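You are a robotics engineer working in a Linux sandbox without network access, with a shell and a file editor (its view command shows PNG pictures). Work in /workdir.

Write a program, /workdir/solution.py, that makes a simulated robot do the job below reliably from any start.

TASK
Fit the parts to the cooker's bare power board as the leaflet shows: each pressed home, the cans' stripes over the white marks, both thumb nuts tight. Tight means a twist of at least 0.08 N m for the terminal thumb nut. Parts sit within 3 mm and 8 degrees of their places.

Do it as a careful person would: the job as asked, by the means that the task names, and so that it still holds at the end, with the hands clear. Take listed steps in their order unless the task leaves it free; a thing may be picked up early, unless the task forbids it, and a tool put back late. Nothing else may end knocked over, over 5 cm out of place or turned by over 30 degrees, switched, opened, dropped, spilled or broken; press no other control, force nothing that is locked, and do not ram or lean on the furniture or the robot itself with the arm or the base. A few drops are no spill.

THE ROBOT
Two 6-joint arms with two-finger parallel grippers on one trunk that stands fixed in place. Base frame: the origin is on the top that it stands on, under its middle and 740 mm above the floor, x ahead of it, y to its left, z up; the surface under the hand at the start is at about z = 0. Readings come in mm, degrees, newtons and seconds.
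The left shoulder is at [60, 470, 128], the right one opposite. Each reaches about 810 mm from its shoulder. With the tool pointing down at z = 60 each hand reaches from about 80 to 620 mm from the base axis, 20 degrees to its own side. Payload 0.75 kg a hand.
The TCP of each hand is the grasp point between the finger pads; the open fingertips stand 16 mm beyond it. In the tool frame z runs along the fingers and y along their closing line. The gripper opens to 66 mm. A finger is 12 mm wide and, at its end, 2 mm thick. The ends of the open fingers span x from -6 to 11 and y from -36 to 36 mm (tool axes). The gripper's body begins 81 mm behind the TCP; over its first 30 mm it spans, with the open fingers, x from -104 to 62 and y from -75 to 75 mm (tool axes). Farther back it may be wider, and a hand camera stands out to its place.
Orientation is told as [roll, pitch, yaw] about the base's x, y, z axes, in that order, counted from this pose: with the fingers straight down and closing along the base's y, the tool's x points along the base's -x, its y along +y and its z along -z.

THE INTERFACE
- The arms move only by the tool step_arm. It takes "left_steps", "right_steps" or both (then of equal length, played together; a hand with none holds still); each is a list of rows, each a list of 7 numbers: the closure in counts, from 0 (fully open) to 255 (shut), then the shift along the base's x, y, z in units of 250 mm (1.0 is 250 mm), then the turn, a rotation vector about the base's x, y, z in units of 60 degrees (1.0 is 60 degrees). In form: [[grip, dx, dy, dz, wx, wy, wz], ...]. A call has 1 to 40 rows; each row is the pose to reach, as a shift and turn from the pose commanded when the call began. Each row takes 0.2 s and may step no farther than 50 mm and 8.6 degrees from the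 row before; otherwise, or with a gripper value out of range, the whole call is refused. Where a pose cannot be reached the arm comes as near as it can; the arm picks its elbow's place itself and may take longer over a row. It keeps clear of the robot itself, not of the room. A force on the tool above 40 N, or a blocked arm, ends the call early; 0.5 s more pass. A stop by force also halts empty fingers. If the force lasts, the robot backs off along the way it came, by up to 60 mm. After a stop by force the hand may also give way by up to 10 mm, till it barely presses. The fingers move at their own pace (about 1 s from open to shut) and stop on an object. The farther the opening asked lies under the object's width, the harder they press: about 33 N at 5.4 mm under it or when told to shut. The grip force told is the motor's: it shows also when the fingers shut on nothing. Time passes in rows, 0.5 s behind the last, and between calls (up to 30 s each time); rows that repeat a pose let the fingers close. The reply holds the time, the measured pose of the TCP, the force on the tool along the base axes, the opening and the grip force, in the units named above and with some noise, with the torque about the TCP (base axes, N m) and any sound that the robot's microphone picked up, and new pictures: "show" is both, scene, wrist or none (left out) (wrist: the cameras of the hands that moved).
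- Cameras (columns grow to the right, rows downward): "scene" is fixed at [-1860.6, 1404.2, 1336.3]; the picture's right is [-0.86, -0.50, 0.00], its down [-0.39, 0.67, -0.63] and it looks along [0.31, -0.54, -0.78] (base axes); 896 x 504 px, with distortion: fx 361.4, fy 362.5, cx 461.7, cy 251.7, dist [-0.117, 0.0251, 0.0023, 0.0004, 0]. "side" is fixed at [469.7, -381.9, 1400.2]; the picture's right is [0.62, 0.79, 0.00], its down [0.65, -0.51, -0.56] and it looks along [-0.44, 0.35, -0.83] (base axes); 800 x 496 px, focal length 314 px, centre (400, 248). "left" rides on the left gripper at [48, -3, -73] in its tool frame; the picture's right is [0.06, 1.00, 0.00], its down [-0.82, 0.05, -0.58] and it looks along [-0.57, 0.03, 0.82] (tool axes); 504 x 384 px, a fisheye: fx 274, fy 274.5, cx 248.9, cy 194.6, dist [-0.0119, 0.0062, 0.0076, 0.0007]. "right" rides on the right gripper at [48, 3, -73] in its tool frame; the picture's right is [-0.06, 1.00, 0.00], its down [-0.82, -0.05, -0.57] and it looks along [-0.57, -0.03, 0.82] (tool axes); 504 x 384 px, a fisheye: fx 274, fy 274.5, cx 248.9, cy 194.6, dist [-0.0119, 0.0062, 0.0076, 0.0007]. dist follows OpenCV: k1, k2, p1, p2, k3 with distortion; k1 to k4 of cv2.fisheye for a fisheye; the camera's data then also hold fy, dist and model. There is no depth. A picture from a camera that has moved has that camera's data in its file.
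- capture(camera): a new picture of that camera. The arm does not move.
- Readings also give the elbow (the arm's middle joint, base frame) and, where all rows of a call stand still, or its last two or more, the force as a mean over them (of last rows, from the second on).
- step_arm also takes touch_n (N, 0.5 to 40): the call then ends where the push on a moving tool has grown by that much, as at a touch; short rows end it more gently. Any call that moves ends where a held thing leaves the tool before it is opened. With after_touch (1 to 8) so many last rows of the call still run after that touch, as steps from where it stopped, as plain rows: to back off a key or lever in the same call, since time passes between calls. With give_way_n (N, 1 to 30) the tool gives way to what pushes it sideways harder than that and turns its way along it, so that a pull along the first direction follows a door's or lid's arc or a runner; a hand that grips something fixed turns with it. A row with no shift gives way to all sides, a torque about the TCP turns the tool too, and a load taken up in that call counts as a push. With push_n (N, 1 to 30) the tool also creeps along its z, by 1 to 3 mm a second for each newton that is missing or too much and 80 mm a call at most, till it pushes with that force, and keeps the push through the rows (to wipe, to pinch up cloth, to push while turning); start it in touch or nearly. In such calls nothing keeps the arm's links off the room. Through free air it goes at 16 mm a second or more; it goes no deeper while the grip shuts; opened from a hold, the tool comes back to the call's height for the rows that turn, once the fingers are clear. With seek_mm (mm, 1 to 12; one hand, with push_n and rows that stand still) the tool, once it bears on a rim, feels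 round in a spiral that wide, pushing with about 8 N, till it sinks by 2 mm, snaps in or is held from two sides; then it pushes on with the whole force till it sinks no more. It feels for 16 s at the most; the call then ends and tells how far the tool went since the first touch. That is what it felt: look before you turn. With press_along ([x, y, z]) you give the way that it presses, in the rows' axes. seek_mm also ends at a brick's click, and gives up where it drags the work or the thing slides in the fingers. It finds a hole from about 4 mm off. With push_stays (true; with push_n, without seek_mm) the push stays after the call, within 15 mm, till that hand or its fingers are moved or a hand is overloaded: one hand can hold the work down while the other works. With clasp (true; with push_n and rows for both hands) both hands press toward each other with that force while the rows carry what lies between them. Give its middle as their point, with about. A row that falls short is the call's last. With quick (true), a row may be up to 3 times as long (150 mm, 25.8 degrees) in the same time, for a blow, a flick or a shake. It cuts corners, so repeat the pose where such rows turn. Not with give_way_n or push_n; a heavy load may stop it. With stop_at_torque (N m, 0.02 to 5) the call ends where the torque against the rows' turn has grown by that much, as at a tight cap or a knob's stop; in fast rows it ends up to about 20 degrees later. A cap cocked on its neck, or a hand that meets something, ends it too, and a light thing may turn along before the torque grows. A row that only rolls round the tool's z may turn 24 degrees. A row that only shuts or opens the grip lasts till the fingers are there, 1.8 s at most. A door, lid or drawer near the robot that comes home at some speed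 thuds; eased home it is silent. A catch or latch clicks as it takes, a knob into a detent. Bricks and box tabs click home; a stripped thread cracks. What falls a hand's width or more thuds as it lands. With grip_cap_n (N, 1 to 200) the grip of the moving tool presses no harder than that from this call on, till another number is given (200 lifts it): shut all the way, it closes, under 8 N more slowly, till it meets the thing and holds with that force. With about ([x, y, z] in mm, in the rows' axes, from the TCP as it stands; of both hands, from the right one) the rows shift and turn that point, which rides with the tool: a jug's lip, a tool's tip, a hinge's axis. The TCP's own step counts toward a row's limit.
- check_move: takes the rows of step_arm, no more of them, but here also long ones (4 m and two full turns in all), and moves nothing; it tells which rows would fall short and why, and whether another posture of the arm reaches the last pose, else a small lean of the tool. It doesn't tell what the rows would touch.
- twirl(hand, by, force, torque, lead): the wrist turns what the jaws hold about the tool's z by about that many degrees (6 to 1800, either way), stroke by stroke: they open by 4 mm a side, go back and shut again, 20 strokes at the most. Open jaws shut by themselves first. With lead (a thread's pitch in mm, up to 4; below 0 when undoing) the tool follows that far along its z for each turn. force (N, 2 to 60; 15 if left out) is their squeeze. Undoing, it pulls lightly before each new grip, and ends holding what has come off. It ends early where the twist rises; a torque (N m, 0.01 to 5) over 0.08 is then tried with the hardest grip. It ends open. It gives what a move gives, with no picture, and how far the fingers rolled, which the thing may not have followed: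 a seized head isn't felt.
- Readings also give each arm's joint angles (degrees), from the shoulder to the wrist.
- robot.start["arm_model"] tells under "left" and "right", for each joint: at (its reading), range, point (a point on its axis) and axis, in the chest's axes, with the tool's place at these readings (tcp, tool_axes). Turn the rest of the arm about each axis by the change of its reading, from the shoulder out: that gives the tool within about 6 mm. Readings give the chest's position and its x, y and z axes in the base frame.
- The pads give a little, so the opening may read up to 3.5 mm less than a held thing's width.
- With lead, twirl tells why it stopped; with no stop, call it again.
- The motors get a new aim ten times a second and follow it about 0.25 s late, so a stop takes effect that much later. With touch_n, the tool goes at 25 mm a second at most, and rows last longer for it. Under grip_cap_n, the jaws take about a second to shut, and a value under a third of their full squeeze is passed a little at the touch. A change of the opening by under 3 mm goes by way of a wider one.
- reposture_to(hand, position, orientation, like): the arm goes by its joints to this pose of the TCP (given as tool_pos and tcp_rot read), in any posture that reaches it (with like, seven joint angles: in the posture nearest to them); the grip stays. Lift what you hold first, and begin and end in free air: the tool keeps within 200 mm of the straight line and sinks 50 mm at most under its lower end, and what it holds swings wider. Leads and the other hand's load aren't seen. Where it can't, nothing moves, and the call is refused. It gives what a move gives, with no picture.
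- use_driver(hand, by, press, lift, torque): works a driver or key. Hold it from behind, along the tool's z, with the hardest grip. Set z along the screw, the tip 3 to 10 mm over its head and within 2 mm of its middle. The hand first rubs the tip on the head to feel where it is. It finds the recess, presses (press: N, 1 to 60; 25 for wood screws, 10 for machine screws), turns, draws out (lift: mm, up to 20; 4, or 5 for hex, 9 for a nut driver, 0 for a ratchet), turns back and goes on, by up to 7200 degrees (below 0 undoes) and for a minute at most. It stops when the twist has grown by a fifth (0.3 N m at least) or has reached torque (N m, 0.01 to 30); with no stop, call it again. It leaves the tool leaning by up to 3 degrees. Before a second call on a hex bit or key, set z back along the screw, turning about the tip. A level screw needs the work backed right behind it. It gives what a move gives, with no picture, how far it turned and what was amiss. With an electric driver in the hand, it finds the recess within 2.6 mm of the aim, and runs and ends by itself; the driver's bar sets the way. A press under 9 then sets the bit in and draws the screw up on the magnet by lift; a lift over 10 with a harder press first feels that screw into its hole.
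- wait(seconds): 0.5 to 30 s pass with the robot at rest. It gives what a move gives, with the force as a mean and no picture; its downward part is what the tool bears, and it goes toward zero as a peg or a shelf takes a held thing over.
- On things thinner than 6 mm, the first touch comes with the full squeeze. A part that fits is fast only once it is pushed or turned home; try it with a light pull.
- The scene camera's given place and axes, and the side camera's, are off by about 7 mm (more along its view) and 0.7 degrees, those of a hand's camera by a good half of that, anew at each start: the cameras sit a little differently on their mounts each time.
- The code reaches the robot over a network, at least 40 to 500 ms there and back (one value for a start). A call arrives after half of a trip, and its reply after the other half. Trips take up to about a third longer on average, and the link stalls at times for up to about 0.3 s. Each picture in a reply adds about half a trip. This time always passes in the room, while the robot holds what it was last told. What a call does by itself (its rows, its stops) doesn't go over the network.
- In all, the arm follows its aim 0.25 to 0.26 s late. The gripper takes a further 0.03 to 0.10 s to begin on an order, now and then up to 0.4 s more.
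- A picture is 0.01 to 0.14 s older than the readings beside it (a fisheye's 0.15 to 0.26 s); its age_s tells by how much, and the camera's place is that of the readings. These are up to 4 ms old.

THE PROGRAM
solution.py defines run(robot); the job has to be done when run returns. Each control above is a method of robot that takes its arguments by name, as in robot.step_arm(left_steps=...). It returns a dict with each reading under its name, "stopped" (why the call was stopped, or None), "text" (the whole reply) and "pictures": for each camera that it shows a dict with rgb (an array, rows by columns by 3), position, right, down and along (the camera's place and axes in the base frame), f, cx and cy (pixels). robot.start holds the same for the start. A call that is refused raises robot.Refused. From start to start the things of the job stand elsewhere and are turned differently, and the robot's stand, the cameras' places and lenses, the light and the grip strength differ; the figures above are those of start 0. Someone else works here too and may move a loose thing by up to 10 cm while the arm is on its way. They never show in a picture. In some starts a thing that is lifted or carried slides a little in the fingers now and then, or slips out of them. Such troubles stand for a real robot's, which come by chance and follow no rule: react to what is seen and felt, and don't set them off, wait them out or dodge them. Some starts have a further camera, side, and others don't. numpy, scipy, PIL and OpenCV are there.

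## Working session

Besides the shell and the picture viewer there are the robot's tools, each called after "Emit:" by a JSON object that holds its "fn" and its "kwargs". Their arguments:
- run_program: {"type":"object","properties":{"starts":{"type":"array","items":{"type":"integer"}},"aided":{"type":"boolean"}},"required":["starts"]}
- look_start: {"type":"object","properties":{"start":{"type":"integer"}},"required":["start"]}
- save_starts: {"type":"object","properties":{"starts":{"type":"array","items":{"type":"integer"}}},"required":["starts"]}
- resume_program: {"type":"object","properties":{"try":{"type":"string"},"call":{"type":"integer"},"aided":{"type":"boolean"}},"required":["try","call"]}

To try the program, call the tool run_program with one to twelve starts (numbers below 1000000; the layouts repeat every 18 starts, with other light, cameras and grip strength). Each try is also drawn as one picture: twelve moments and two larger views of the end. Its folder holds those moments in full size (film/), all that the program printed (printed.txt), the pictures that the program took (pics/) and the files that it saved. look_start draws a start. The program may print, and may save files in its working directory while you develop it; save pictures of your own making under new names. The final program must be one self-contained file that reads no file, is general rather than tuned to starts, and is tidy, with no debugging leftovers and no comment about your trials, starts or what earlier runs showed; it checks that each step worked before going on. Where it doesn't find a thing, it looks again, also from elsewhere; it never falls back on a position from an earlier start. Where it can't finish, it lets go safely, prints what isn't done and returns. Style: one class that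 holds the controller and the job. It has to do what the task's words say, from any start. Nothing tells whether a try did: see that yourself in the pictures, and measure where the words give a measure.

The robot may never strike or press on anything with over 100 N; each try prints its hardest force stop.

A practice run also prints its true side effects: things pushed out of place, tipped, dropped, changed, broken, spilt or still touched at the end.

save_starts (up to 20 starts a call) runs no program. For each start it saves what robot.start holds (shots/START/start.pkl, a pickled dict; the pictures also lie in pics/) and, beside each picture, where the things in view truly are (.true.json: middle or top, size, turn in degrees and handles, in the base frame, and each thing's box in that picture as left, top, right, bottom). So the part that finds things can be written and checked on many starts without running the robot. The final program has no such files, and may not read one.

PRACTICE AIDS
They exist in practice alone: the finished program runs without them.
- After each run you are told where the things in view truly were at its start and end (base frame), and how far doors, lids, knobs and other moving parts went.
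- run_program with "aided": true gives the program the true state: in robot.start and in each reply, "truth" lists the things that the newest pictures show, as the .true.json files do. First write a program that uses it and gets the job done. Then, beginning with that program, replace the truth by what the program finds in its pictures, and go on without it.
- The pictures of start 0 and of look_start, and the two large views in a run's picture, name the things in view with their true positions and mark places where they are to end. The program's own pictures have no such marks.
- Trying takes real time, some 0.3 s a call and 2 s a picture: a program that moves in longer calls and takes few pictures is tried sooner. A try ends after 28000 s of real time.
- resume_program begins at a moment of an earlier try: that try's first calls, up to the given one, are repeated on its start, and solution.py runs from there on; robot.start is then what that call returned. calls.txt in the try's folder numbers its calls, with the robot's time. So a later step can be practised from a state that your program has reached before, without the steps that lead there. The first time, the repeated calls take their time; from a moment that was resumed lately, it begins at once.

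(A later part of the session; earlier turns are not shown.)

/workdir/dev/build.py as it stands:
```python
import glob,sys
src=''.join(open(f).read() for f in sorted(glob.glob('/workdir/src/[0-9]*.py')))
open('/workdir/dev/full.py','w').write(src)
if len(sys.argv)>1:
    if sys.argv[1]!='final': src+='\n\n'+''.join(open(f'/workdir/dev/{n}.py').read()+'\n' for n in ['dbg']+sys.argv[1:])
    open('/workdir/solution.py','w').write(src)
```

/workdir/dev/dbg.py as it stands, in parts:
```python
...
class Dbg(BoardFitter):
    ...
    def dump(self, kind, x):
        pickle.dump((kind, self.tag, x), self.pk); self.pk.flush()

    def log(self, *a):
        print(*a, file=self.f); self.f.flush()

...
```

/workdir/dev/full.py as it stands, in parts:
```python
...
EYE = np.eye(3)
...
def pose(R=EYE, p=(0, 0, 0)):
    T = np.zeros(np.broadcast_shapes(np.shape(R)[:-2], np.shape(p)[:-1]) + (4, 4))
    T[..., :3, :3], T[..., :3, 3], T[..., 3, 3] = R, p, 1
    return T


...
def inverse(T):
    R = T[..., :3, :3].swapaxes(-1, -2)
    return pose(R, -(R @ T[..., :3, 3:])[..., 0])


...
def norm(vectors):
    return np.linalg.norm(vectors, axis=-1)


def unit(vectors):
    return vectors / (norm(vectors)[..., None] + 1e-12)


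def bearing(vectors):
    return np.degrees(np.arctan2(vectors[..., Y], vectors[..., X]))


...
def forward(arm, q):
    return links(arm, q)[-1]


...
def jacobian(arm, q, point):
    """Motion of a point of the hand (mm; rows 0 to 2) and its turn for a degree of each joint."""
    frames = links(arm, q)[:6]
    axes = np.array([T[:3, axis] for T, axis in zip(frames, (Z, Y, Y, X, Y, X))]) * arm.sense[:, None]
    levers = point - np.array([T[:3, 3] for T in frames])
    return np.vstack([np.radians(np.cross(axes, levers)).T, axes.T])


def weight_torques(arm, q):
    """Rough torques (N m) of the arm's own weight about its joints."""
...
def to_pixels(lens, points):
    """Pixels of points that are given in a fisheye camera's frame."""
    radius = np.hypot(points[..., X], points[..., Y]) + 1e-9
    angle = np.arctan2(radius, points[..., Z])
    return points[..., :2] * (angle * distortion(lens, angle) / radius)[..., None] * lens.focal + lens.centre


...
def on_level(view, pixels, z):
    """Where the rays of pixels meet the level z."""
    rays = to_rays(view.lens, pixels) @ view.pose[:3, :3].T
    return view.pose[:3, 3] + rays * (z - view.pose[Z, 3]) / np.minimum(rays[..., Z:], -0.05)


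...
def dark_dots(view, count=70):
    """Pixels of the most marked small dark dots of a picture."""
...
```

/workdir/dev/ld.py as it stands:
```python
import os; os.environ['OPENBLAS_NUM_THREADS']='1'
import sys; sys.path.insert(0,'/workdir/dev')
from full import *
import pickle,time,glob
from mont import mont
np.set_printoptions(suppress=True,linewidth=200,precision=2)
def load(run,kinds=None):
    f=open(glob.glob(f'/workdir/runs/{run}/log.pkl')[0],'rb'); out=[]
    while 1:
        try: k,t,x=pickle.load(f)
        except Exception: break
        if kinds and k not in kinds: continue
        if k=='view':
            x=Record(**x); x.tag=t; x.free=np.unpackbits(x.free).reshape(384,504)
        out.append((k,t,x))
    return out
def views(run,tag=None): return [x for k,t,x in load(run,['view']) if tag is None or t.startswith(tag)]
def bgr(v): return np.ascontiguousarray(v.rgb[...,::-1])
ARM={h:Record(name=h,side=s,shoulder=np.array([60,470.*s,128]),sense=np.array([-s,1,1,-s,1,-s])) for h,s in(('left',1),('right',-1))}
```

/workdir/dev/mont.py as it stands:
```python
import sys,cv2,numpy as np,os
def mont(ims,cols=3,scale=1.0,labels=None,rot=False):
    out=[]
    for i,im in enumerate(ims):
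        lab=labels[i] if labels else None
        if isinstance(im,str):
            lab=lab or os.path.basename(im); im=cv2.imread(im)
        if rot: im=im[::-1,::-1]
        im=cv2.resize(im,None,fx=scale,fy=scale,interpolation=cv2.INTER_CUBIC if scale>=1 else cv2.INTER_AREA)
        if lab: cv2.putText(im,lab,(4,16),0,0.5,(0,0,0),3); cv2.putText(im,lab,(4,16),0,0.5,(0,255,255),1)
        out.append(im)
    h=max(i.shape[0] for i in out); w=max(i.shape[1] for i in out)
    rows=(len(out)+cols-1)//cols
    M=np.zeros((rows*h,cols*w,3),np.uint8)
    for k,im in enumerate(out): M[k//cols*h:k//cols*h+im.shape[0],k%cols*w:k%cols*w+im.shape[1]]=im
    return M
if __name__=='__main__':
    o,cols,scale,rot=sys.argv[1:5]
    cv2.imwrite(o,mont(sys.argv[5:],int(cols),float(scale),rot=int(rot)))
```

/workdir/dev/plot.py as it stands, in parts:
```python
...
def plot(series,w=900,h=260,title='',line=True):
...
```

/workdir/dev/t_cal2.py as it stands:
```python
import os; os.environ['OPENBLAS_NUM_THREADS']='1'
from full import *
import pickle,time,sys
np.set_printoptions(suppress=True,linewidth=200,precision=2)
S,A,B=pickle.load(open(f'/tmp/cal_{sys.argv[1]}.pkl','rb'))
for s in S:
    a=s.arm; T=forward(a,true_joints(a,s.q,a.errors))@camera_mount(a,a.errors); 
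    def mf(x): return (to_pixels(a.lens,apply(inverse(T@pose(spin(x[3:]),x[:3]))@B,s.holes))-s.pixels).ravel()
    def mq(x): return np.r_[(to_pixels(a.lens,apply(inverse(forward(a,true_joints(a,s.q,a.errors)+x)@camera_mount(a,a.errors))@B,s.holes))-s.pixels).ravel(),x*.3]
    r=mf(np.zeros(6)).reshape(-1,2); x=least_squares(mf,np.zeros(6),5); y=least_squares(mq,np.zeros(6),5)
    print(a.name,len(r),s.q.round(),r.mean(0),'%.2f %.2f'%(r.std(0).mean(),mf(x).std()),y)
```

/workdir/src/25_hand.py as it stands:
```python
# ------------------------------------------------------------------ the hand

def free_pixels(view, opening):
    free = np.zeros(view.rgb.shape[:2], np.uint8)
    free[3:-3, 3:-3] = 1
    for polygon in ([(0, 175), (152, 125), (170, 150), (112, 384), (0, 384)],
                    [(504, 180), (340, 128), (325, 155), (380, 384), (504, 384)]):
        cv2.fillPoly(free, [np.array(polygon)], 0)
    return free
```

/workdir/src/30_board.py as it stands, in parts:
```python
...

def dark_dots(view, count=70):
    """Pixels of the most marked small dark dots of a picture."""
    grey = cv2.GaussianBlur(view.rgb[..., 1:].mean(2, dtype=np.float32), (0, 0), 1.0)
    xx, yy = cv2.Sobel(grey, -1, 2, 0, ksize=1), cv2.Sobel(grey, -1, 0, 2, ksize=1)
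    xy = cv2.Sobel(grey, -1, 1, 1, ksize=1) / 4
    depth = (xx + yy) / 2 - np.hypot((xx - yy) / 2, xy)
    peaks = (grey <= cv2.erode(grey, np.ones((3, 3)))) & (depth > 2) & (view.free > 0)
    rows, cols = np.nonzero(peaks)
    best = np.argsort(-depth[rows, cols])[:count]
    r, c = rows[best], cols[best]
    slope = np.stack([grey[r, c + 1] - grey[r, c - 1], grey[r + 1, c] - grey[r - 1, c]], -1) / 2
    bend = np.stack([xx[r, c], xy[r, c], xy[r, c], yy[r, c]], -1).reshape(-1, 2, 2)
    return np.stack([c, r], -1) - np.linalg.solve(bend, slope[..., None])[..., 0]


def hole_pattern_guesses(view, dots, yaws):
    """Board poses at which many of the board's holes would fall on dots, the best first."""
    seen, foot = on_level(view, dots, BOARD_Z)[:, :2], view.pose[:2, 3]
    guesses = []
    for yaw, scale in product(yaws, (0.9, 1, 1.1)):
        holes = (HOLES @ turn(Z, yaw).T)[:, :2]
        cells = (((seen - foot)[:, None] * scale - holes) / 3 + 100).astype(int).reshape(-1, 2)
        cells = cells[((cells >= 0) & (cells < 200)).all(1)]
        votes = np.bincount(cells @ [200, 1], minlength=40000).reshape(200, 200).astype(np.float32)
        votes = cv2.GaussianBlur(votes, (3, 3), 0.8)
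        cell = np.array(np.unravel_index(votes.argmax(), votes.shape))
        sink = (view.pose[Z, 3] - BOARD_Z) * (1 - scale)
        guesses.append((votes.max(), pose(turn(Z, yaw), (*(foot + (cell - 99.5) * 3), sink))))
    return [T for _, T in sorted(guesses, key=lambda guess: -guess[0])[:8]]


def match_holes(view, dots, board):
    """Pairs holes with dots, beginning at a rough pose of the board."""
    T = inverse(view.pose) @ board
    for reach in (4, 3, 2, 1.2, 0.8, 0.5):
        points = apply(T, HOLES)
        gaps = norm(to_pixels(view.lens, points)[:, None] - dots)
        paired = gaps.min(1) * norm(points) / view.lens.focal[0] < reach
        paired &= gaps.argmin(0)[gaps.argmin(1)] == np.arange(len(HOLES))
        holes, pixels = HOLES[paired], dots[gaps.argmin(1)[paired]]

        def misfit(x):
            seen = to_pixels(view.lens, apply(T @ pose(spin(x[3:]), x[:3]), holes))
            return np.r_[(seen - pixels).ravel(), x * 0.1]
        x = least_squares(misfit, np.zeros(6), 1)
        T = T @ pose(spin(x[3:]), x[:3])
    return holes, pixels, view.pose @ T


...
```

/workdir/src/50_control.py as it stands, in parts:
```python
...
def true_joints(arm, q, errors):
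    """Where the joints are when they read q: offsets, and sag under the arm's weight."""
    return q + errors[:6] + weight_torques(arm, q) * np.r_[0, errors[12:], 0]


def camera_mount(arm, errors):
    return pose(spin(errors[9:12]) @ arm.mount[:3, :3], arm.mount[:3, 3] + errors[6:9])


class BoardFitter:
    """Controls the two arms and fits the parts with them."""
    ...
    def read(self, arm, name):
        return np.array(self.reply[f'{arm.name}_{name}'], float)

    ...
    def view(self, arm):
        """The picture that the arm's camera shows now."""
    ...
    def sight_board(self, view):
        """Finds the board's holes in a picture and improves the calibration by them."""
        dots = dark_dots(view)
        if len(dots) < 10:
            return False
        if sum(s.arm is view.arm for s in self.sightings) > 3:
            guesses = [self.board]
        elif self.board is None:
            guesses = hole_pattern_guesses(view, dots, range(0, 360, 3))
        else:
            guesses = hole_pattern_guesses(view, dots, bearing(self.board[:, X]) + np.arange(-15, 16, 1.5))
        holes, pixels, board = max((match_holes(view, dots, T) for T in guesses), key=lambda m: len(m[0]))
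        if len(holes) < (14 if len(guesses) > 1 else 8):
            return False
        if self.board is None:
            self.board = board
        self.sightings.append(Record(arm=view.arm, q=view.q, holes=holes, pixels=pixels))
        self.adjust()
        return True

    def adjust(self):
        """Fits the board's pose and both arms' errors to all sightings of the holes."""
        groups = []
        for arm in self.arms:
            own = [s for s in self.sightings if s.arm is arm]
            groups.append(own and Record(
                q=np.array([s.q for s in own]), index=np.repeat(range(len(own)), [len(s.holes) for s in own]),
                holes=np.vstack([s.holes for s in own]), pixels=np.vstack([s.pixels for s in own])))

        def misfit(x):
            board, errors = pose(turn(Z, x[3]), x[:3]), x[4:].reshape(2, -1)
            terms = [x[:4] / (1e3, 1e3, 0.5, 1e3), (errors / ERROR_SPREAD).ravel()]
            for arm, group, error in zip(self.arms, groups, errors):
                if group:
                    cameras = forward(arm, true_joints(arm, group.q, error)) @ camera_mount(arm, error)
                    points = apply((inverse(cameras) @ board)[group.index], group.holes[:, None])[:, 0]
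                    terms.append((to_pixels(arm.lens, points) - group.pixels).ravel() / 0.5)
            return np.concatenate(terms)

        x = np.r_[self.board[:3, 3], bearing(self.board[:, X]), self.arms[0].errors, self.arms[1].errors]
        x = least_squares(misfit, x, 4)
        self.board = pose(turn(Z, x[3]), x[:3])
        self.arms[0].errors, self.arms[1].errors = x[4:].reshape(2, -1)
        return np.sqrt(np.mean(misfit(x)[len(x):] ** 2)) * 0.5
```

View /tmp/a.png

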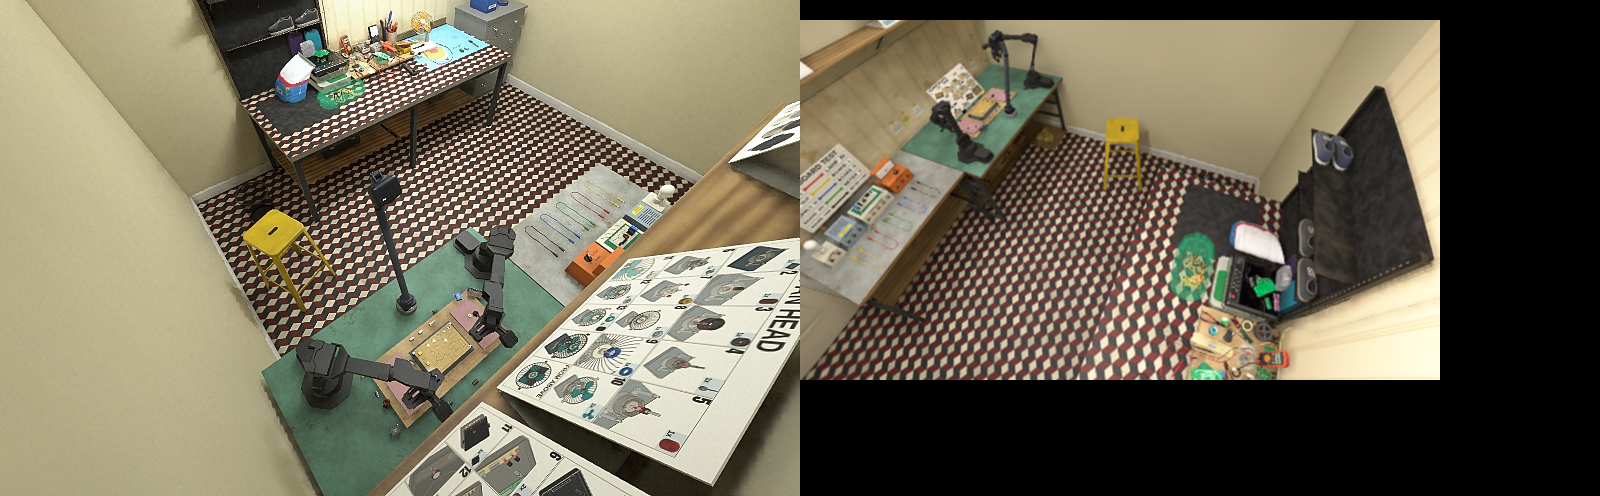

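View /tmp/b.png

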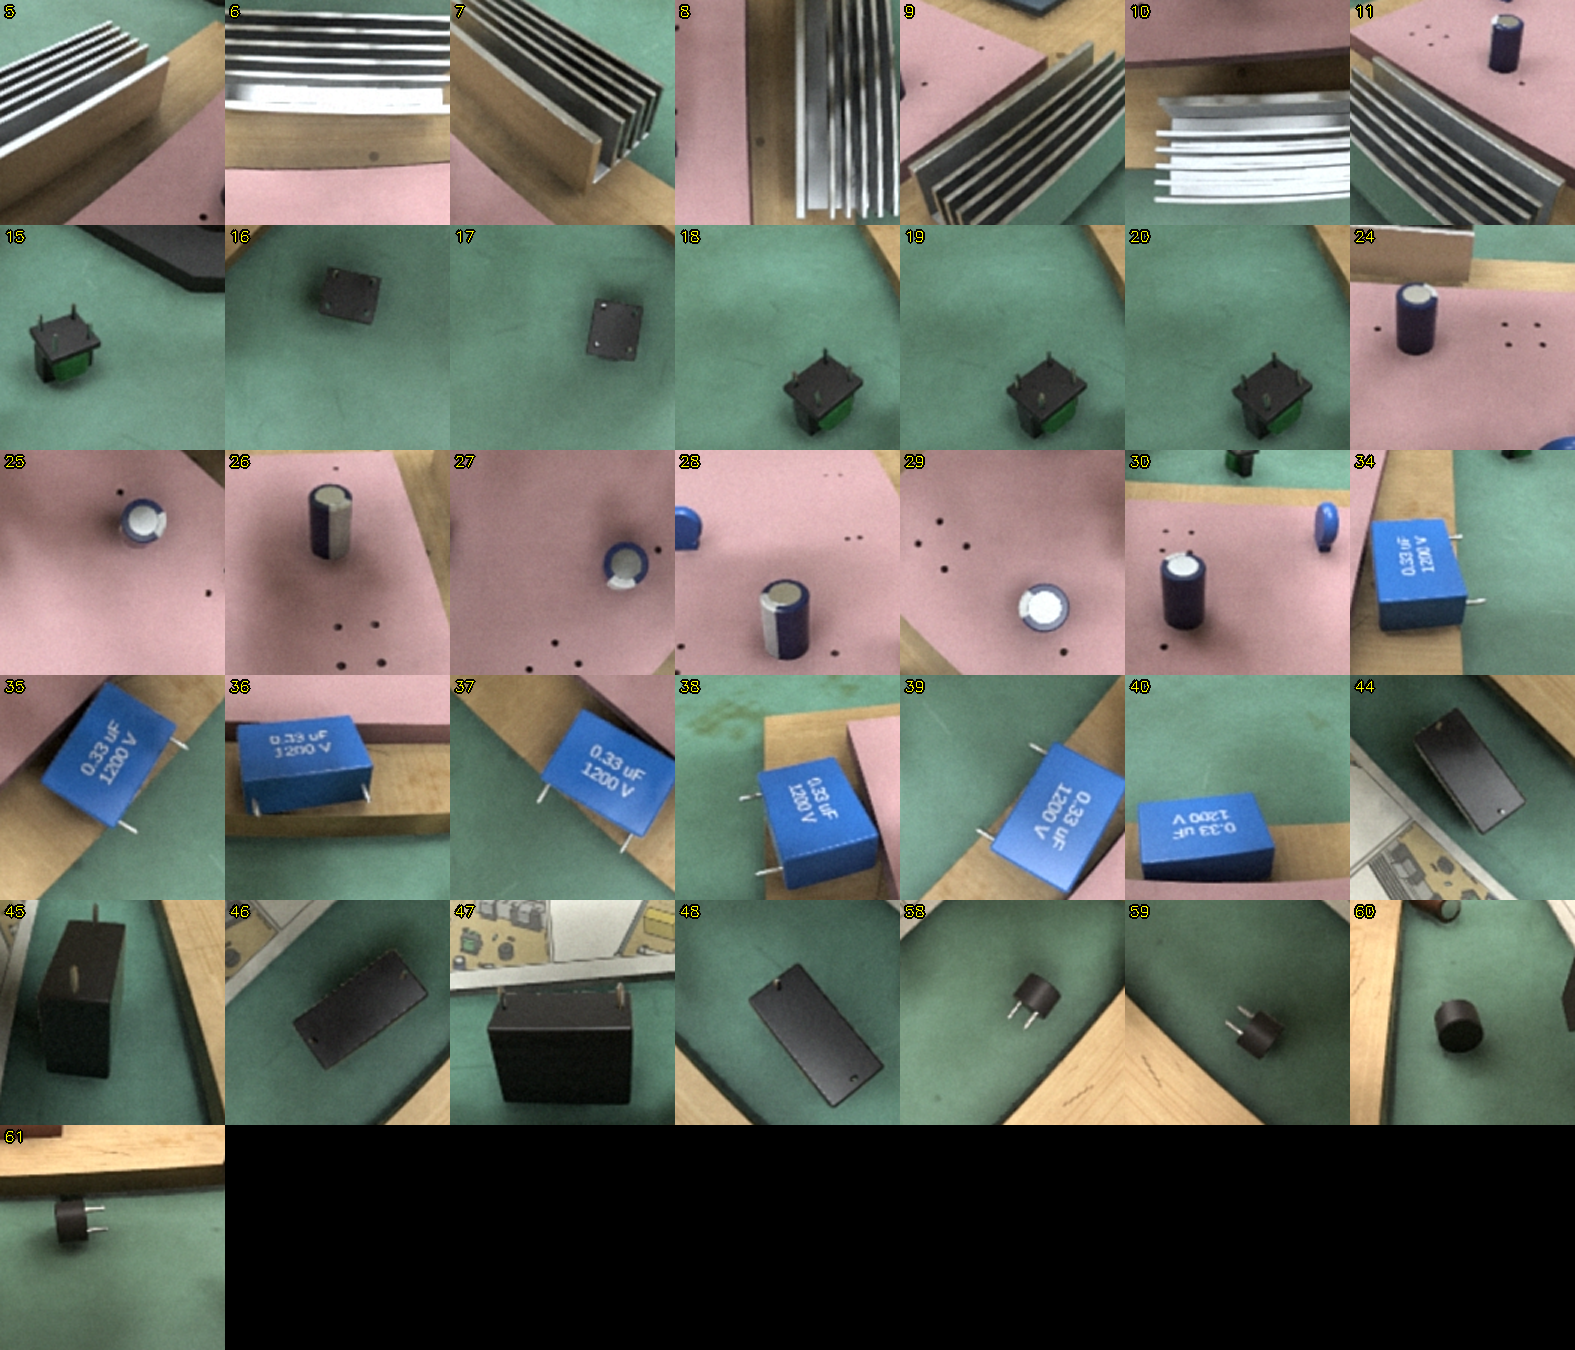

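```bash
cd /workdir/dev; rm /tmp/a.png /tmp/b.png; cat > m1.py <<'E'
from ld import *
V=views('007_start4','cal'); ims=[]
for i in (0,1,4,5,10,12):
    v=V[i]; im=bgr(v)
    for d in dark_dots(v): cv2.circle(im,tuple(d.round().astype(int).tolist()),4,(0,0,255),1)
    ims.append(im[:260])
cv2.imwrite('/tmp/b.png',mont(ims,3,1))
E
python3 m1.py
```

```text
(no output)
```

View /tmp/b.png

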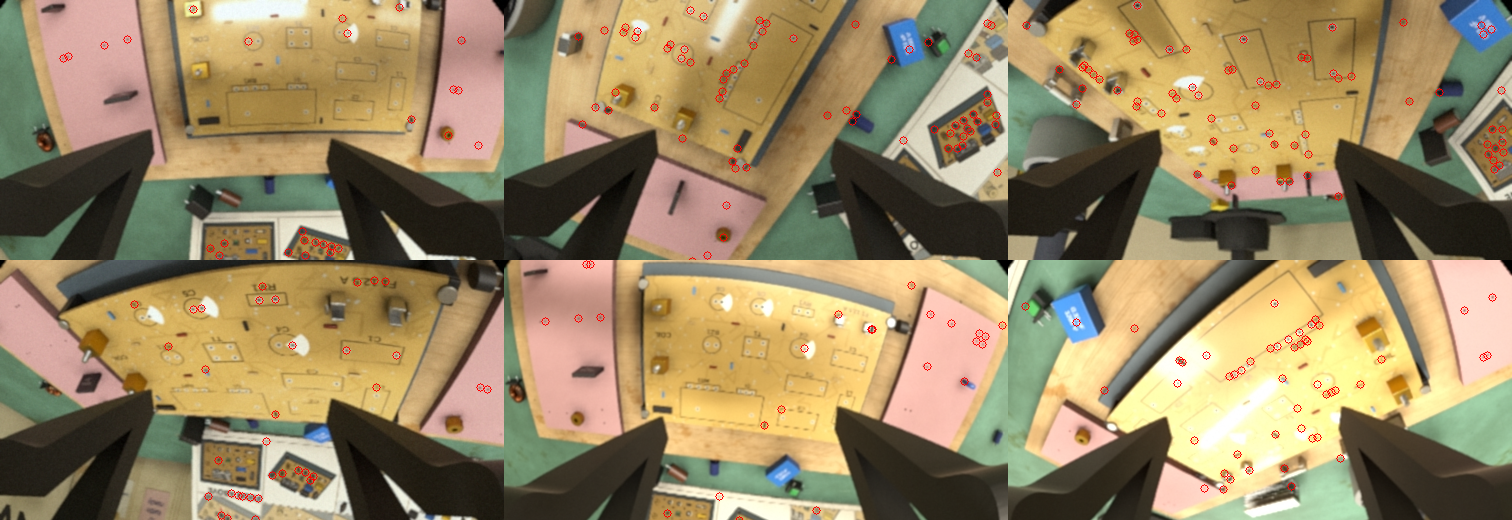

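```bash
cd /workdir/src && python3 - <<'E'
s=open('30_board.py').read()
a=s.index('def dark_dots'); b=s.index('def hole_pattern_guesses')
s=s[:a]+'''def dark_spots(image, size, allowed, count):
    """Pixels of the most marked round dark spots of a grey picture."""
    grey = cv2.GaussianBlur(image.astype(np.float32), (0, 0), size)
    xx, yy = cv2.Sobel(grey, -1, 2, 0, ksize=1), cv2.Sobel(grey, -1, 0, 2, ksize=1)
    xy = cv2.Sobel(grey, -1, 1, 1, ksize=1) / 4
    depth = ((xx + yy) / 2 - np.hypot((xx - yy) / 2, xy)) * size ** 2
    rows, cols = np.nonzero((grey <= cv2.erode(grey, np.ones((3, 3)))) & (depth > 2) & allowed)
    best = np.argsort(-depth[rows, cols])[:count]
    r, c = rows[best], cols[best]
    slope = np.stack([grey[r, c + 1] - grey[r, c - 1], grey[r + 1, c] - grey[r - 1, c]], -1) / 2
    bend = np.stack([xx[r, c], xy[r, c], xy[r, c], yy[r, c]], -1).reshape(-1, 2, 2)
    return np.stack([c, r], -1) - np.linalg.solve(bend, slope[..., None])[..., 0]


def hole_marks(view):
    """What may be the board's holes: their white rings and, if near enough, their dark middles."""
    red, green, blue = cv2.medianBlur(view.rgb, 21).astype(int).transpose(2, 0, 1)
    on_yellow = view.free & (red > green - 5) & (green > 1.15 * blue)
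    rings = dark_spots(255 - view.rgb[..., 2], 2.2, on_yellow & (green > 1.35 * blue), 50)
    return rings, dark_spots(view.rgb[..., 1:].mean(2), 1.0, on_yellow, 80)


'''+s[b:]
s=s.replace('''def match_holes(view, dots, board):''','''def match_holes(view, dots, board, reaches):''').replace('for reach in (4, 3, 2, 1.2, 0.8, 0.5):','for reach in reaches:')
open('30_board.py','w').write(s)
s=open('25_hand.py').read().replace('return free\n','return free > 0\n'); open('25_hand.py','w').write(s)
s=open('50_control.py').read()
a=s.index('        dots = dark_dots(view)'); b=s.index('    def adjust')
s=s[:a]+'''        rings, dots = hole_marks(view)
        board, holes = self.board, []
        if sum(s.arm is view.arm for s in self.sightings) < 5:
            if len(rings) < 11:
                return False
            yaws = np.arange(-130, -50, 2) if board is None else bearing(board[:, X]) + np.arange(-14, 15, 2)
            holes, pixels, board = max((match_holes(view, rings, T, (5, 4, 3, 2, 1.5, 1))
                                        for T in hole_pattern_guesses(view, rings, yaws)), key=lambda m: len(m[0]))
            if len(holes) < 11:
                return False
        sighting = len(holes) and Record(holes=holes, pixels=pixels, spread=1.5)
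        if len(dots) > 6:
            holes, pixels, _ = match_holes(view, dots, board, (1.5, 1, 0.6, 0.4))
            if len(holes) > 6:
                sighting = Record(holes=holes, pixels=pixels, spread=0.5)
        if not sighting:
            return False
        sighting.arm, sighting.q = view.arm, view.q
        if self.board is None:
            self.board = board
        self.sightings.append(sighting)
        self.adjust()
        return True

'''+s[b:]
s=s.replace("pixels=np.vstack([s.pixels for s in own])))","pixels=np.vstack([s.pixels for s in own]),\n                spread=np.array([[s.spread] for s in own])))")
s=s.replace("terms.append((to_pixels(arm.lens, points) - group.pixels).ravel() / 0.5)","terms.append(((to_pixels(arm.lens, points) - group.pixels) / group.spread[group.index]).ravel())")
open('50_control.py','w').write(s)
E
cd ../dev; python3 build.py; cat > t_cal3.py <<'E'
from ld import *
for run in sys.argv[1:]:
    L=load(run); J=BoardFitter(Record(start=L[0][2])); out=[]
    for v in views(run,'cal'):
        a=J.arms[v.arm.side<0]; v.arm=a; v.free=v.free>0; v.pose=forward(a,true_joints(a,v.q,a.errors))@camera_mount(a,a.errors)
        ok=J.sight_board(v); out.append(len(J.sightings[-1].holes)*(1 if J.sightings[-1].spread<1 else -1) if ok else 0)
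    print(run,out,'rms',J.adjust(),J.board[:3,3],bearing(J.board[:,0]))
    for a in J.arms: print(a.errors)
    pickle.dump((J.sightings,J.arms,J.board),open(f'/tmp/cal_{run}.pkl','wb'))
E
python3 t_cal3.py 007_start4 007_start8 007_start12; python3 t_cal2.py 007_start12 | cut -c1-100
cat > m1.py <<'E'
from ld import *
for run in ['003_start9','003_start8','003_start0']:
    L=pickle.load(open(f'/workdir/runs/{run}/log.pkl','rb')); S,A,B=pickle.load(open(f'/tmp/cal_{run}.pkl','rb'))
    J=BoardFitter(Record(start=L[0])); J.arms=A; J.board=B; J.sightings=[s for s in S if s.q[2]>25][::2]
    for s in S: s.spread=.5
    J.adjust(); B=J.board
    P=[];C=[];ID=[]
    for i,o in enumerate(L[1:]):
        J.reply=o
        for a in J.arms:
            if a.name in o['pictures']:
                v=J.view(a); v.pose=inverse(B)@v.pose; r,g,b=cv2.medianBlur(v.rgb,21).astype(int).transpose(2,0,1)
                d=dark_spots(v.rgb[...,0],1,v.free&(r>g*1.1)&(b>g*.92),30); p=on_level(v,d,21)
                m=(abs(abs(p[:,0])-207)<55)&(abs(p[:,1])<100); P+=list(p[m]); C+=[v.pose[:3,3]]*m.sum()
    P=np.array(P);C=np.array(C); used=np.zeros(len(P),bool); res=[]
    while 1:
        n=((norm(P[:,None]-P)<1.8)&~used).sum(1)*~used; i=n.argmax()
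        if n[i]<7: break
        m=(norm(P-P[i])<2.2)&~used; used|=m; D=unit(P[m]-C[m]); M=EYE-D[:,:,None]*D[:,None]; x=np.linalg.solve(M.sum(0),(M@C[m][...,None]).sum(0))[:,0]
        res.append((*x,np.sqrt(np.mean(norm((M@(x-C[m])[...,None])[...,0])**2))))
    print(run,'  '.join('%.1f,%.1f,%.1f(%.2f)'%r for r in sorted(res)))
E
python3 m1.py
```

```text
007_start4 [-20, 0, 17, 15, 10, 8, 24, 18, 17, 17, -20, 14, 9, 21, 10, 11, 9, 29, 25] rms 0.24751259558521865 [214.69  33.09   0.25] -90.38477191914853
[ 0.19  0.08 -0.22  0.67 -1.25  0.31 -3.09  3.09 -1.44 -0.21 -0.15 -0.02 -0.01  0.    0.16  0.18]
[ 0.19  0.13  0.14 -1.54  0.    1.63  3.92  1.79 -0.74  0.22 -0.2   0.03 -0.01 -0.01  0.06  0.01]
007_start8 [9, 19, 22, 27, 14, 16, 30, 24, 21, 20, 22, 16, 31, 17, 19, 16] rms 0.28519673821614855 [261.82  40.89   0.23] -88.98023367295632
[ 0.82  0.38  0.21 -4.87  1.9  -1.54 -7.19  1.28  6.01 -0.24  0.22  0.03 -0.   -0.02  0.09  0.19]
[ 1.54  0.71 -0.14 -1.02 -2.78 -0.51  2.53  0.64 -4.57  0.32 -0.4  -0.01 -0.03 -0.01 -0.08 -0.07]
007_start12 [10, 19, 20, 24, 12, 11, 27, 17, 19, 9, 17, 0, 0, 14, 0, 16, 18, 15, 23] rms 0.30784817721788316 [206.85 -15.73  -0.5 ] -90.36703286521934
[ 0.47  0.03  0.17 -0.19  0.49  1.76  1.04 -3.1  -4.47 -0.14 -0.54 -0.02 -0.01  0.01  0.16  0.04]
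[-0.87  0.07 -0.    0.89  3.09 -6.11  4.69  2.52 -1.18 -0.22 -0.55 -0.09  0.04 -0.03  0.22  0.18]
left 10 [70. 32. 48.  0. 99. 62.] [0.15 0.24] 0.16 0.14 [-0.15  0.06 -0.09  0.18  0.06 -0.15]
left 19 [67. 32. 55.  0. 92. -0.] [-0.48 -0.15] 0.13 0.12 [ 0.21 -0.07  0.04 -0.26 -0.    0.17]
left 20 [ 84.  24.  76. -21.  77. -52.] [-0.05 -0.26] 0.13 0.13 [ 0.05  0.1  -0.12 -0.1   0.16  0.03
left 24 [  68.   14.   91.    8.   56. -130.] [ 0.24 -0.32] 0.18 0.17 [-0.06  0.15 -0.23  0.08  0.21
left 12 [ 57.  11. 110.  47.  41. -86.] [-0.15  0.09] 0.19 0.16 [ 0.06 -0.11  0.22  0.18 -0.3  -0.15
left 11 [ 91.  13. 105. -44.  50.  98.] [-0.14 -0.11] 0.13 0.10 [ 0.06  0.05  0.01 -0.18  0.03  0.1 
left 27 [58. 21. 84. 30. 69. 90.] [0.17 0.38] 0.17 0.14 [ 0.03 -0.23  0.29 -0.07 -0.25 -0.1 ]
left 17 [ 84.  41.  53. -23.  94.  18.] [-0.09 -0.05] 0.22 0.13 [-0.1   0.04 -0.05  0.17 -0.02 -0.15
left 19 [ 61.  41.  53.  23.  94. -73.] [0.12 0.24] 0.16 0.14 [ 0.01 -0.16  0.27 -0.   -0.25  0.04]
right 9 [74. 21. 66.  0. 92. 62.] [ 0.24 -0.15] 0.21 0.13 [ 0.01  0.08  0.09  0.02 -0.13  0.21]
right 17 [71. 21. 72. -0. 86. -0.] [0.  0.1] 0.19 0.17 [ 0.21 -0.14  0.19 -0.29 -0.17  0.34]
right 14 [ 89.   4. 118. -49.  37.  31.] [-0.23  0.04] 0.56 0.19 [ 0.22  0.1   0.06 -0.62  0.16  0.1
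right 16 [ 91.  17.  91. -31.  65. 159.] [-0.27 -0.05] 0.22 0.10 [ 0.27 -0.14  0.54 -0.63 -0.37  0.5
right 18 [76. 38. 52. -5. 99. 79.] [0.17 0.22] 0.23 0.13 [ 0.26  0.12 -0.15 -0.46  0.12  0.4 ]
right 15 [60. 36. 66. 22. 87.  2.] [-0.01 -0.12] 0.25 0.09 [ 0.29  0.01 -0.17 -0.55  0.05  0.53]
right 23 [ 86.  36.  65. -24.  87. -39.] [ 0.07 -0.09] 0.25 0.09 [ 0.33 -0.04  0.26 -0.65 -0.09  0.6
003_start9 -245.9,-90.0,20.5(0.60)  -245.4,-80.1,20.9(0.47)  -234.9,90.3,21.3(0.56)  -234.0,-89.9,20.6(0.57)  -233.6,-79.8,20.8(0.61)  -189.9,-85.0,20.6(0.52)  -183.0,90.3,21.1(0.51)  -178.8,25.2,20.9(0.52)  -177.5,-30.0,20.6(0.55)  -172.5,-29.9,20.8(0.55)  -171.2,25.2,20.9(0.50)  -159.9,-84.9,20.6(0.54)  161.6,-30.0,21.0(0.41)  170.2,76.0,21.3(0.48)  170.3,94.0,21.2(0.43)  172.5,-84.9,20.9(0.37)  177.5,-84.9,20.8(0.46)  188.6,-30.0,21.2(0.40)  225.3,85.0,21.3(0.40)  229.8,-84.9,23.6(0.60)  236.4,-30.0,21.1(0.38)  243.8,-30.0,21.2(0.28)  255.3,84.9,21.6(0.49)
003_start8 -246.1,-89.8,21.5(0.65)  -246.0,-79.7,21.5(0.66)  -235.2,90.2,20.7(0.77)  -234.0,-79.8,21.7(0.71)  -234.0,-89.7,21.5(0.66)  -190.2,-84.9,21.7(0.82)  -183.3,90.3,20.7(0.69)  -179.1,25.2,21.0(0.59)  -177.7,-29.9,20.9(0.67)  -172.8,-29.9,21.0(0.61)  -171.5,25.1,21.0(0.61)  -160.2,-85.0,21.8(0.65)  161.5,-29.8,20.5(0.40)  163.0,25.5,21.6(0.82)  170.1,94.1,20.2(0.64)  170.1,76.2,20.2(0.63)  172.6,-84.8,21.2(0.50)  177.5,-84.7,20.8(0.46)  188.5,-29.8,20.5(0.41)  225.1,85.1,20.2(0.70)  229.6,-84.3,22.0(0.44)  236.2,-29.7,20.4(0.47)  243.7,-29.8,20.2(0.65)  254.9,85.0,20.4(0.79)
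003_start0 -246.1,-90.1,20.7(0.73)  -246.1,-80.0,20.7(0.73)  -234.9,89.5,20.4(0.77)  -234.1,-80.0,20.7(0.77)  -234.1,-90.2,20.7(0.68)  -190.1,-85.1,20.9(0.67)  -183.0,89.6,20.4(0.77)  -178.8,24.7,20.7(0.70)  -177.6,-30.3,20.6(0.52)  -172.6,-30.3,21.1(0.58)  -171.2,24.7,20.9(0.72)  -160.2,-85.2,20.9(0.65)  161.6,-30.3,21.0(0.52)  170.0,76.0,21.1(0.58)  172.6,-85.2,21.3(0.61)  177.5,-85.3,21.0(0.44)  188.6,-30.4,20.8(0.57)  225.2,84.7,21.3(0.58)  236.2,-30.2,21.1(0.37)  243.7,-30.3,21.0(0.42)  255.3,85.0,21.2(0.37)
```

```bash
cd /workdir/dev; cat plot.py | head -30; cat > m1.py <<'E'
from ld import *
im=np.full((900,1500,3),255,np.uint8); cols=[(255,0,0),(255,160,0),(0,0,255),(0,140,255),(0,140,0),(0,220,120)]; c=0
for run in ['007_start4','007_start8','007_start12']:
    for h in ARM:
        P=[x for k,t,x in load(run,['play']) if x.h==h and t=='cal']
        for x in P:
            g=weight_torques(ARM[h],x.q); e=x.q-x.aims[-1]; d=x.q-x.q0
            for j in range(6):
                if abs(d[j])<1: continue
                u={0:d[0]/80+.5,1:g[1]/11,2:(g[2]-2)/3.5,3:g[3]/2+.5,4:g[4]/2+.5,5:g[5]/.4+.5}[j]
                p=(int(j%3*500+u*480),int(j//3*450+250-e[j]*(80 if j in(1,2) else 160)))
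                cv2.drawMarker(im,p,cols[c],cv2.MARKER_CROSS if d[j]>0 else cv2.MARKER_SQUARE,int(4+min(abs(d[j]),40)/4))
        c+=1
for j in range(6):
    for e in(-1,0,1,2): y=int(j//3*450+250-e*(80 if j in(1,2) else 160)); (e<2 or j in(1,2)) and cv2.line(im,(j%3*500,y),(j%3*500+490,y),(0,0,0) if e==0 else (200,200,200))
cv2.imwrite('/tmp/a.png',im)
E
python3 m1.py
```

```text
import numpy as np,cv2
COL=[(200,0,0),(0,0,220),(0,150,0),(0,140,220),(180,0,180),(120,120,0),(0,0,0)]
def plot(series,w=900,h=260,title='',line=True):
    im=np.full((h,w,3),255,np.uint8); S=[(np.arange(len(s)),np.array(s,float)) if not isinstance(s,tuple) else (np.array(s[0],float),np.array(s[1],float)) for s in series]
    x0=min(s[0].min() for s in S);x1=max(s[0].max() for s in S);y0=min(s[1].min() for s in S);y1=max(s[1].max() for s in S)+1e-9
    f=lambda x,y:(int(45+(x-x0)/(x1-x0+1e-9)*(w-55)),int(h-18-(y-y0)/(y1-y0)*(h-30)))
    def ticks(a,b):
        st=10**np.floor(np.log10((b-a+1e-9)/4)); st*=1 if (b-a)/st<10 else 2 if (b-a)/st<20 else 5
        return np.arange(np.ceil(a/st)*st,b,st)
    for y in ticks(y0,y1): cv2.line(im,f(x0,y),f(x1,y),(220,220,220)); cv2.putText(im,'%g'%round(y,4),(2,f(x0,y)[1]+4),0,.38,(0,0,0))
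    for x in ticks(x0,x1): cv2.line(im,f(x,y0),f(x,y1),(220,220,220)); cv2.putText(im,'%g'%round(x,4),(f(x,y0)[0]-8,h-4),0,.38,(0,0,0))
    for k,(x,y) in enumerate(S):
        P=[f(a,b) for a,b in zip(x,y)]
        if line: cv2.polylines(im,[np.array(P)],False,COL[k%7],1,cv2.LINE_AA)
        for p in P: cv2.circle(im,p,2 if not line else 1,COL[k%7],-1)
    cv2.putText(im,title,(55,14),0,.5,(0,0,0)); return im
```

View /tmp/a.png

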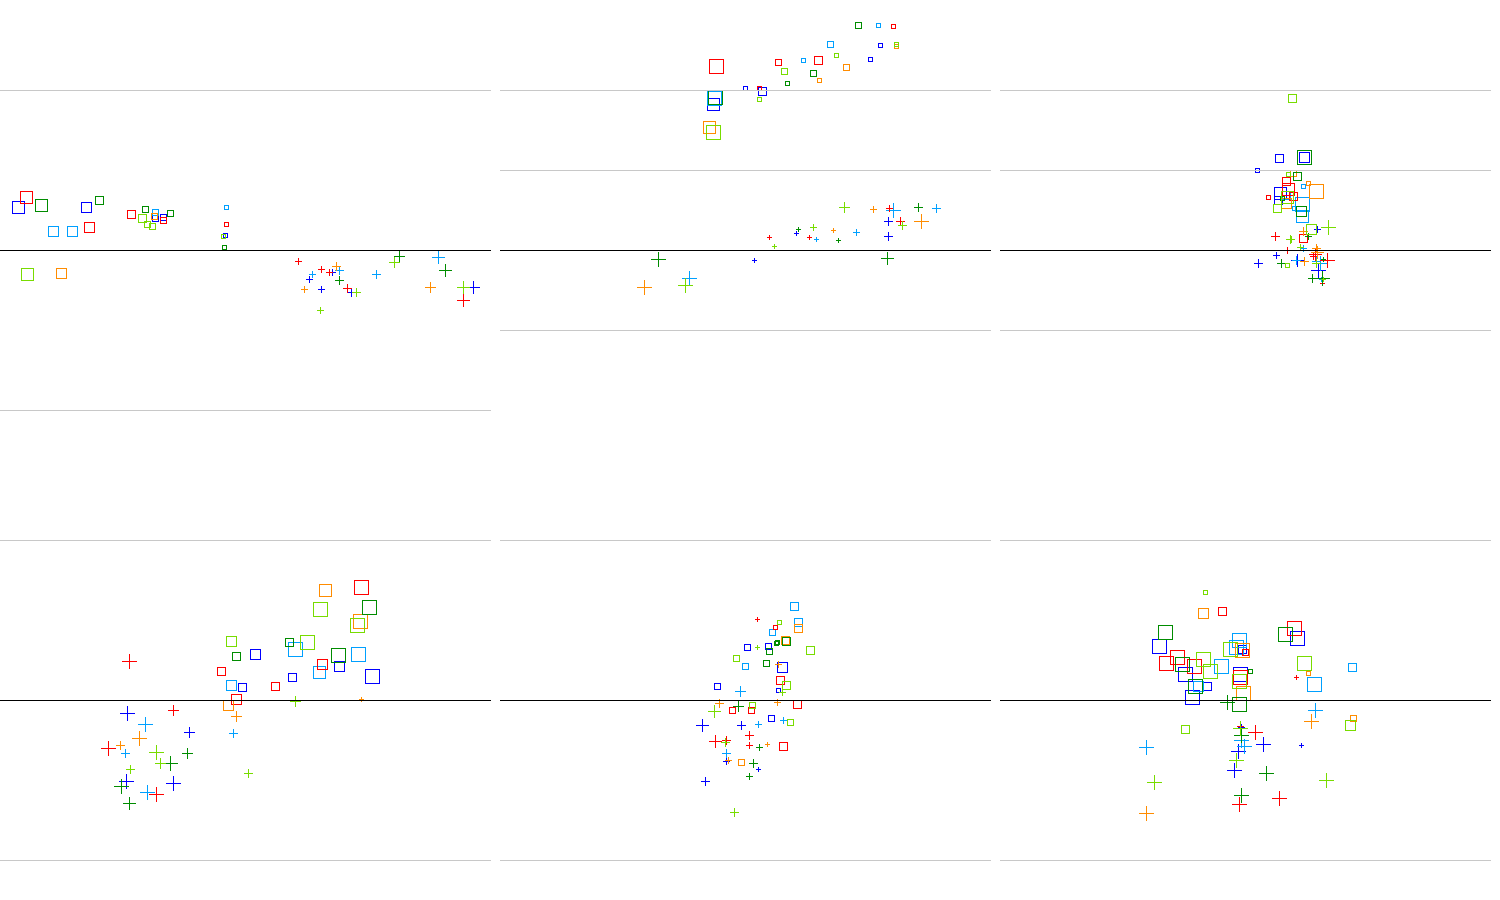

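```bash
cd /workdir/dev; cat > m1.py <<'E'
from ld import *
from plot import plot
D=[]
for run in ['007_start4','007_start8','007_start12']:
    rows=[]
    for k,t,x in load(run,['play','call']):
        if k=='call': o=x[2]
        else:
            a=ARM[x.h]; T=forward(a,x.q); J=jacobian(a,x.q,T[:3,3])
            tau=np.degrees(J[:3].T)@o.get(x.h+'_mean force',o[x.h+'_wrist_force'])/1000+J[3:].T@o[x.h+'_ft_torque']
            rows.append((x.q-x.aims[-1],tau,weight_torques(a,x.q),x.q-x.q0))
    D.append(np.array(rows))
cv2.imwrite('/tmp/a.png',mont([plot([(d[m,0,j]-[0,.18,.1,0,0,0][j]*d[m,2,j],d[m,1,j]) for d in [np.vstack(D)] for m in (d[:,3,j]>0,d[:,3,j]<0)],500,330,str(j),False) for j in range(6)],3))
print(o.keys())
E
python3 m1.py
```

```text
dict_keys(['stopped', 'text', 'clock', 'left_tool_pos', 'left_tcp_rot', 'left_wrist_force', 'left_mean force', 'left_ft_torque', 'left_opening', 'left_grip_force', 'left_joint angles', 'left_elbow', 'right_tool_pos', 'right_tcp_rot', 'right_wrist_force', 'right_mean force', 'right_ft_torque', 'right_opening', 'right_grip_force', 'right_joint angles', 'right_elbow', "left joints allow a turn about the tool's z of", 'chest position', 'chest axes', 'truth'])
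```

View /tmp/a.png

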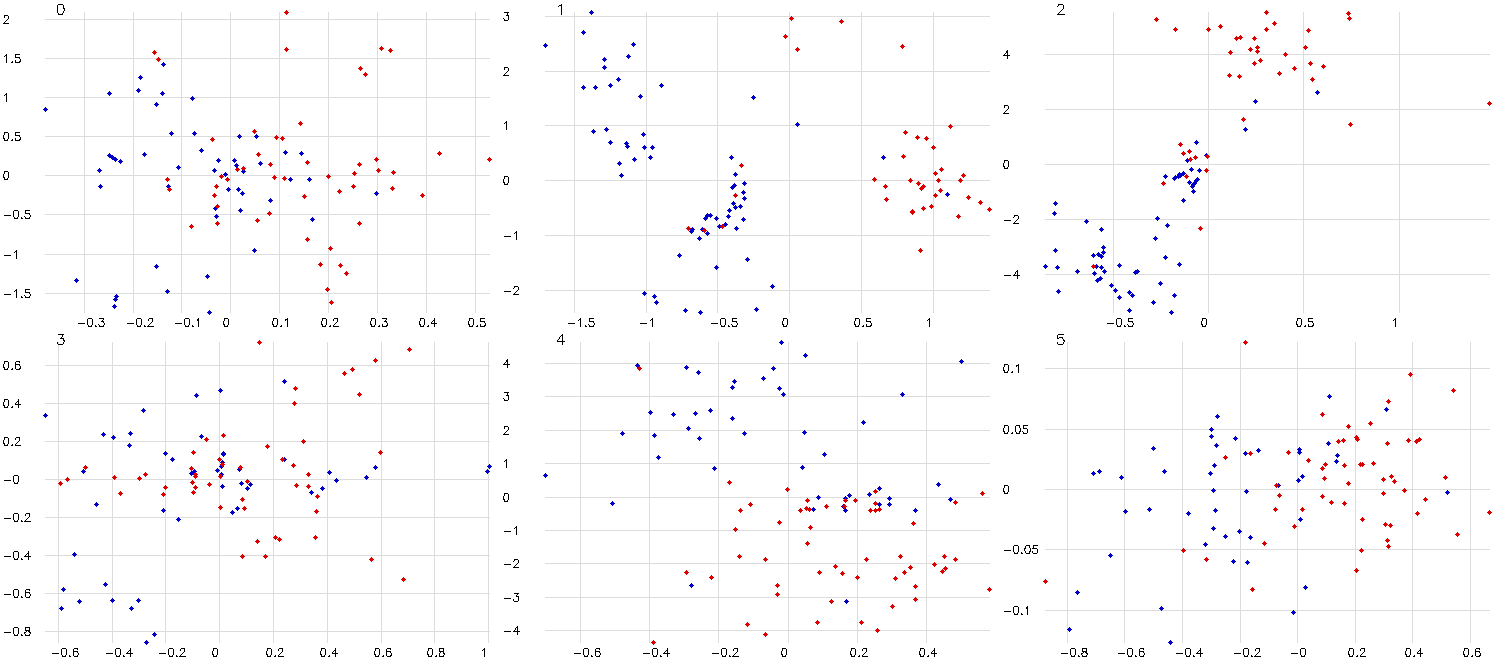

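```bash
cd /workdir/dev; cat > m1.py <<'E'
from ld import *
for run in ['007_start4','007_start8','007_start12']:
    M=[];F=[]
    for k,t,x in load(run,['play','call']):
        if k=='call': o=x[2]
        elif t=='cal':
            a=ARM[x.h]; T=forward(a,x.q); J=jacobian(a,x.q,T[:3,3]); J[:3]=np.degrees(J[:3])/1000
            W=np.linalg.inv(J.T)[:3]; g=weight_torques(a,x.q)
            M.append(np.c_[W*(x.q-x.aims[-1]),(W*g)[:,1:5],(W*np.sign(x.q-x.q0))[:,:5]]); F.append(o.get(x.h+'_mean force',o[x.h+'_wrist_force']))
    M=np.vstack(M);F=np.concatenate(F)
    for cols in (range(10),range(15),range(10,15)):
        x=np.linalg.lstsq(M[:,cols],F,rcond=None)[0]; print(run,x,F.std(),(M[:,cols]@x-F).std())
E
python3 m1.py
```

```text
007_start4 [ 0.39  2.61  1.85 -5.11 -0.48 -0.28 -0.35 -0.12  2.39  3.75] 9.175495237633282 2.2091112606998586
007_start4 [-0.46  2.08  1.04 -3.   -1.12 -0.25 -0.26 -0.08 -1.    0.99 -0.19 -0.15 -0.45 -1.   -0.7 ] 9.175495237633282 1.5822218885322903
007_start4 [-0.12 -1.47 -1.06  0.42 -0.66] 9.175495237633282 3.7317208038072445
007_start8 [ 1.19  2.74  2.41 -2.61 -3.01  0.28 -0.3  -0.01  2.13  7.81] 9.42619659365442 2.372224591786817
007_start8 [ 0.66  2.11  1.54 -0.99 -2.1  -0.19 -0.21  0.01 -2.33  5.98 -0.14 -0.16 -0.52 -1.4  -0.36] 9.42619659365442 1.792557960122172
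007_start8 [-0.18 -1.34 -1.31  0.26 -0.72] 9.42619659365442 3.5610407978380163
007_start12 [ 0.03  3.07  0.49  6.42  1.28  0.34 -0.38  0.03 -9.35  5.5 ] 9.045396534253854 3.136429069420937
007_start12 [-0.77  3.22 -0.81  6.44  1.62 -0.02 -0.49  0.02 -5.24 -1.76 -0.14  1.02 -1.41  1.63  0.01] 9.045396534253854 1.801928280713264
007_start12 [-0.12 -1.54 -1.47  0.29  0.15] 9.045396534253854 4.229278327499868
```

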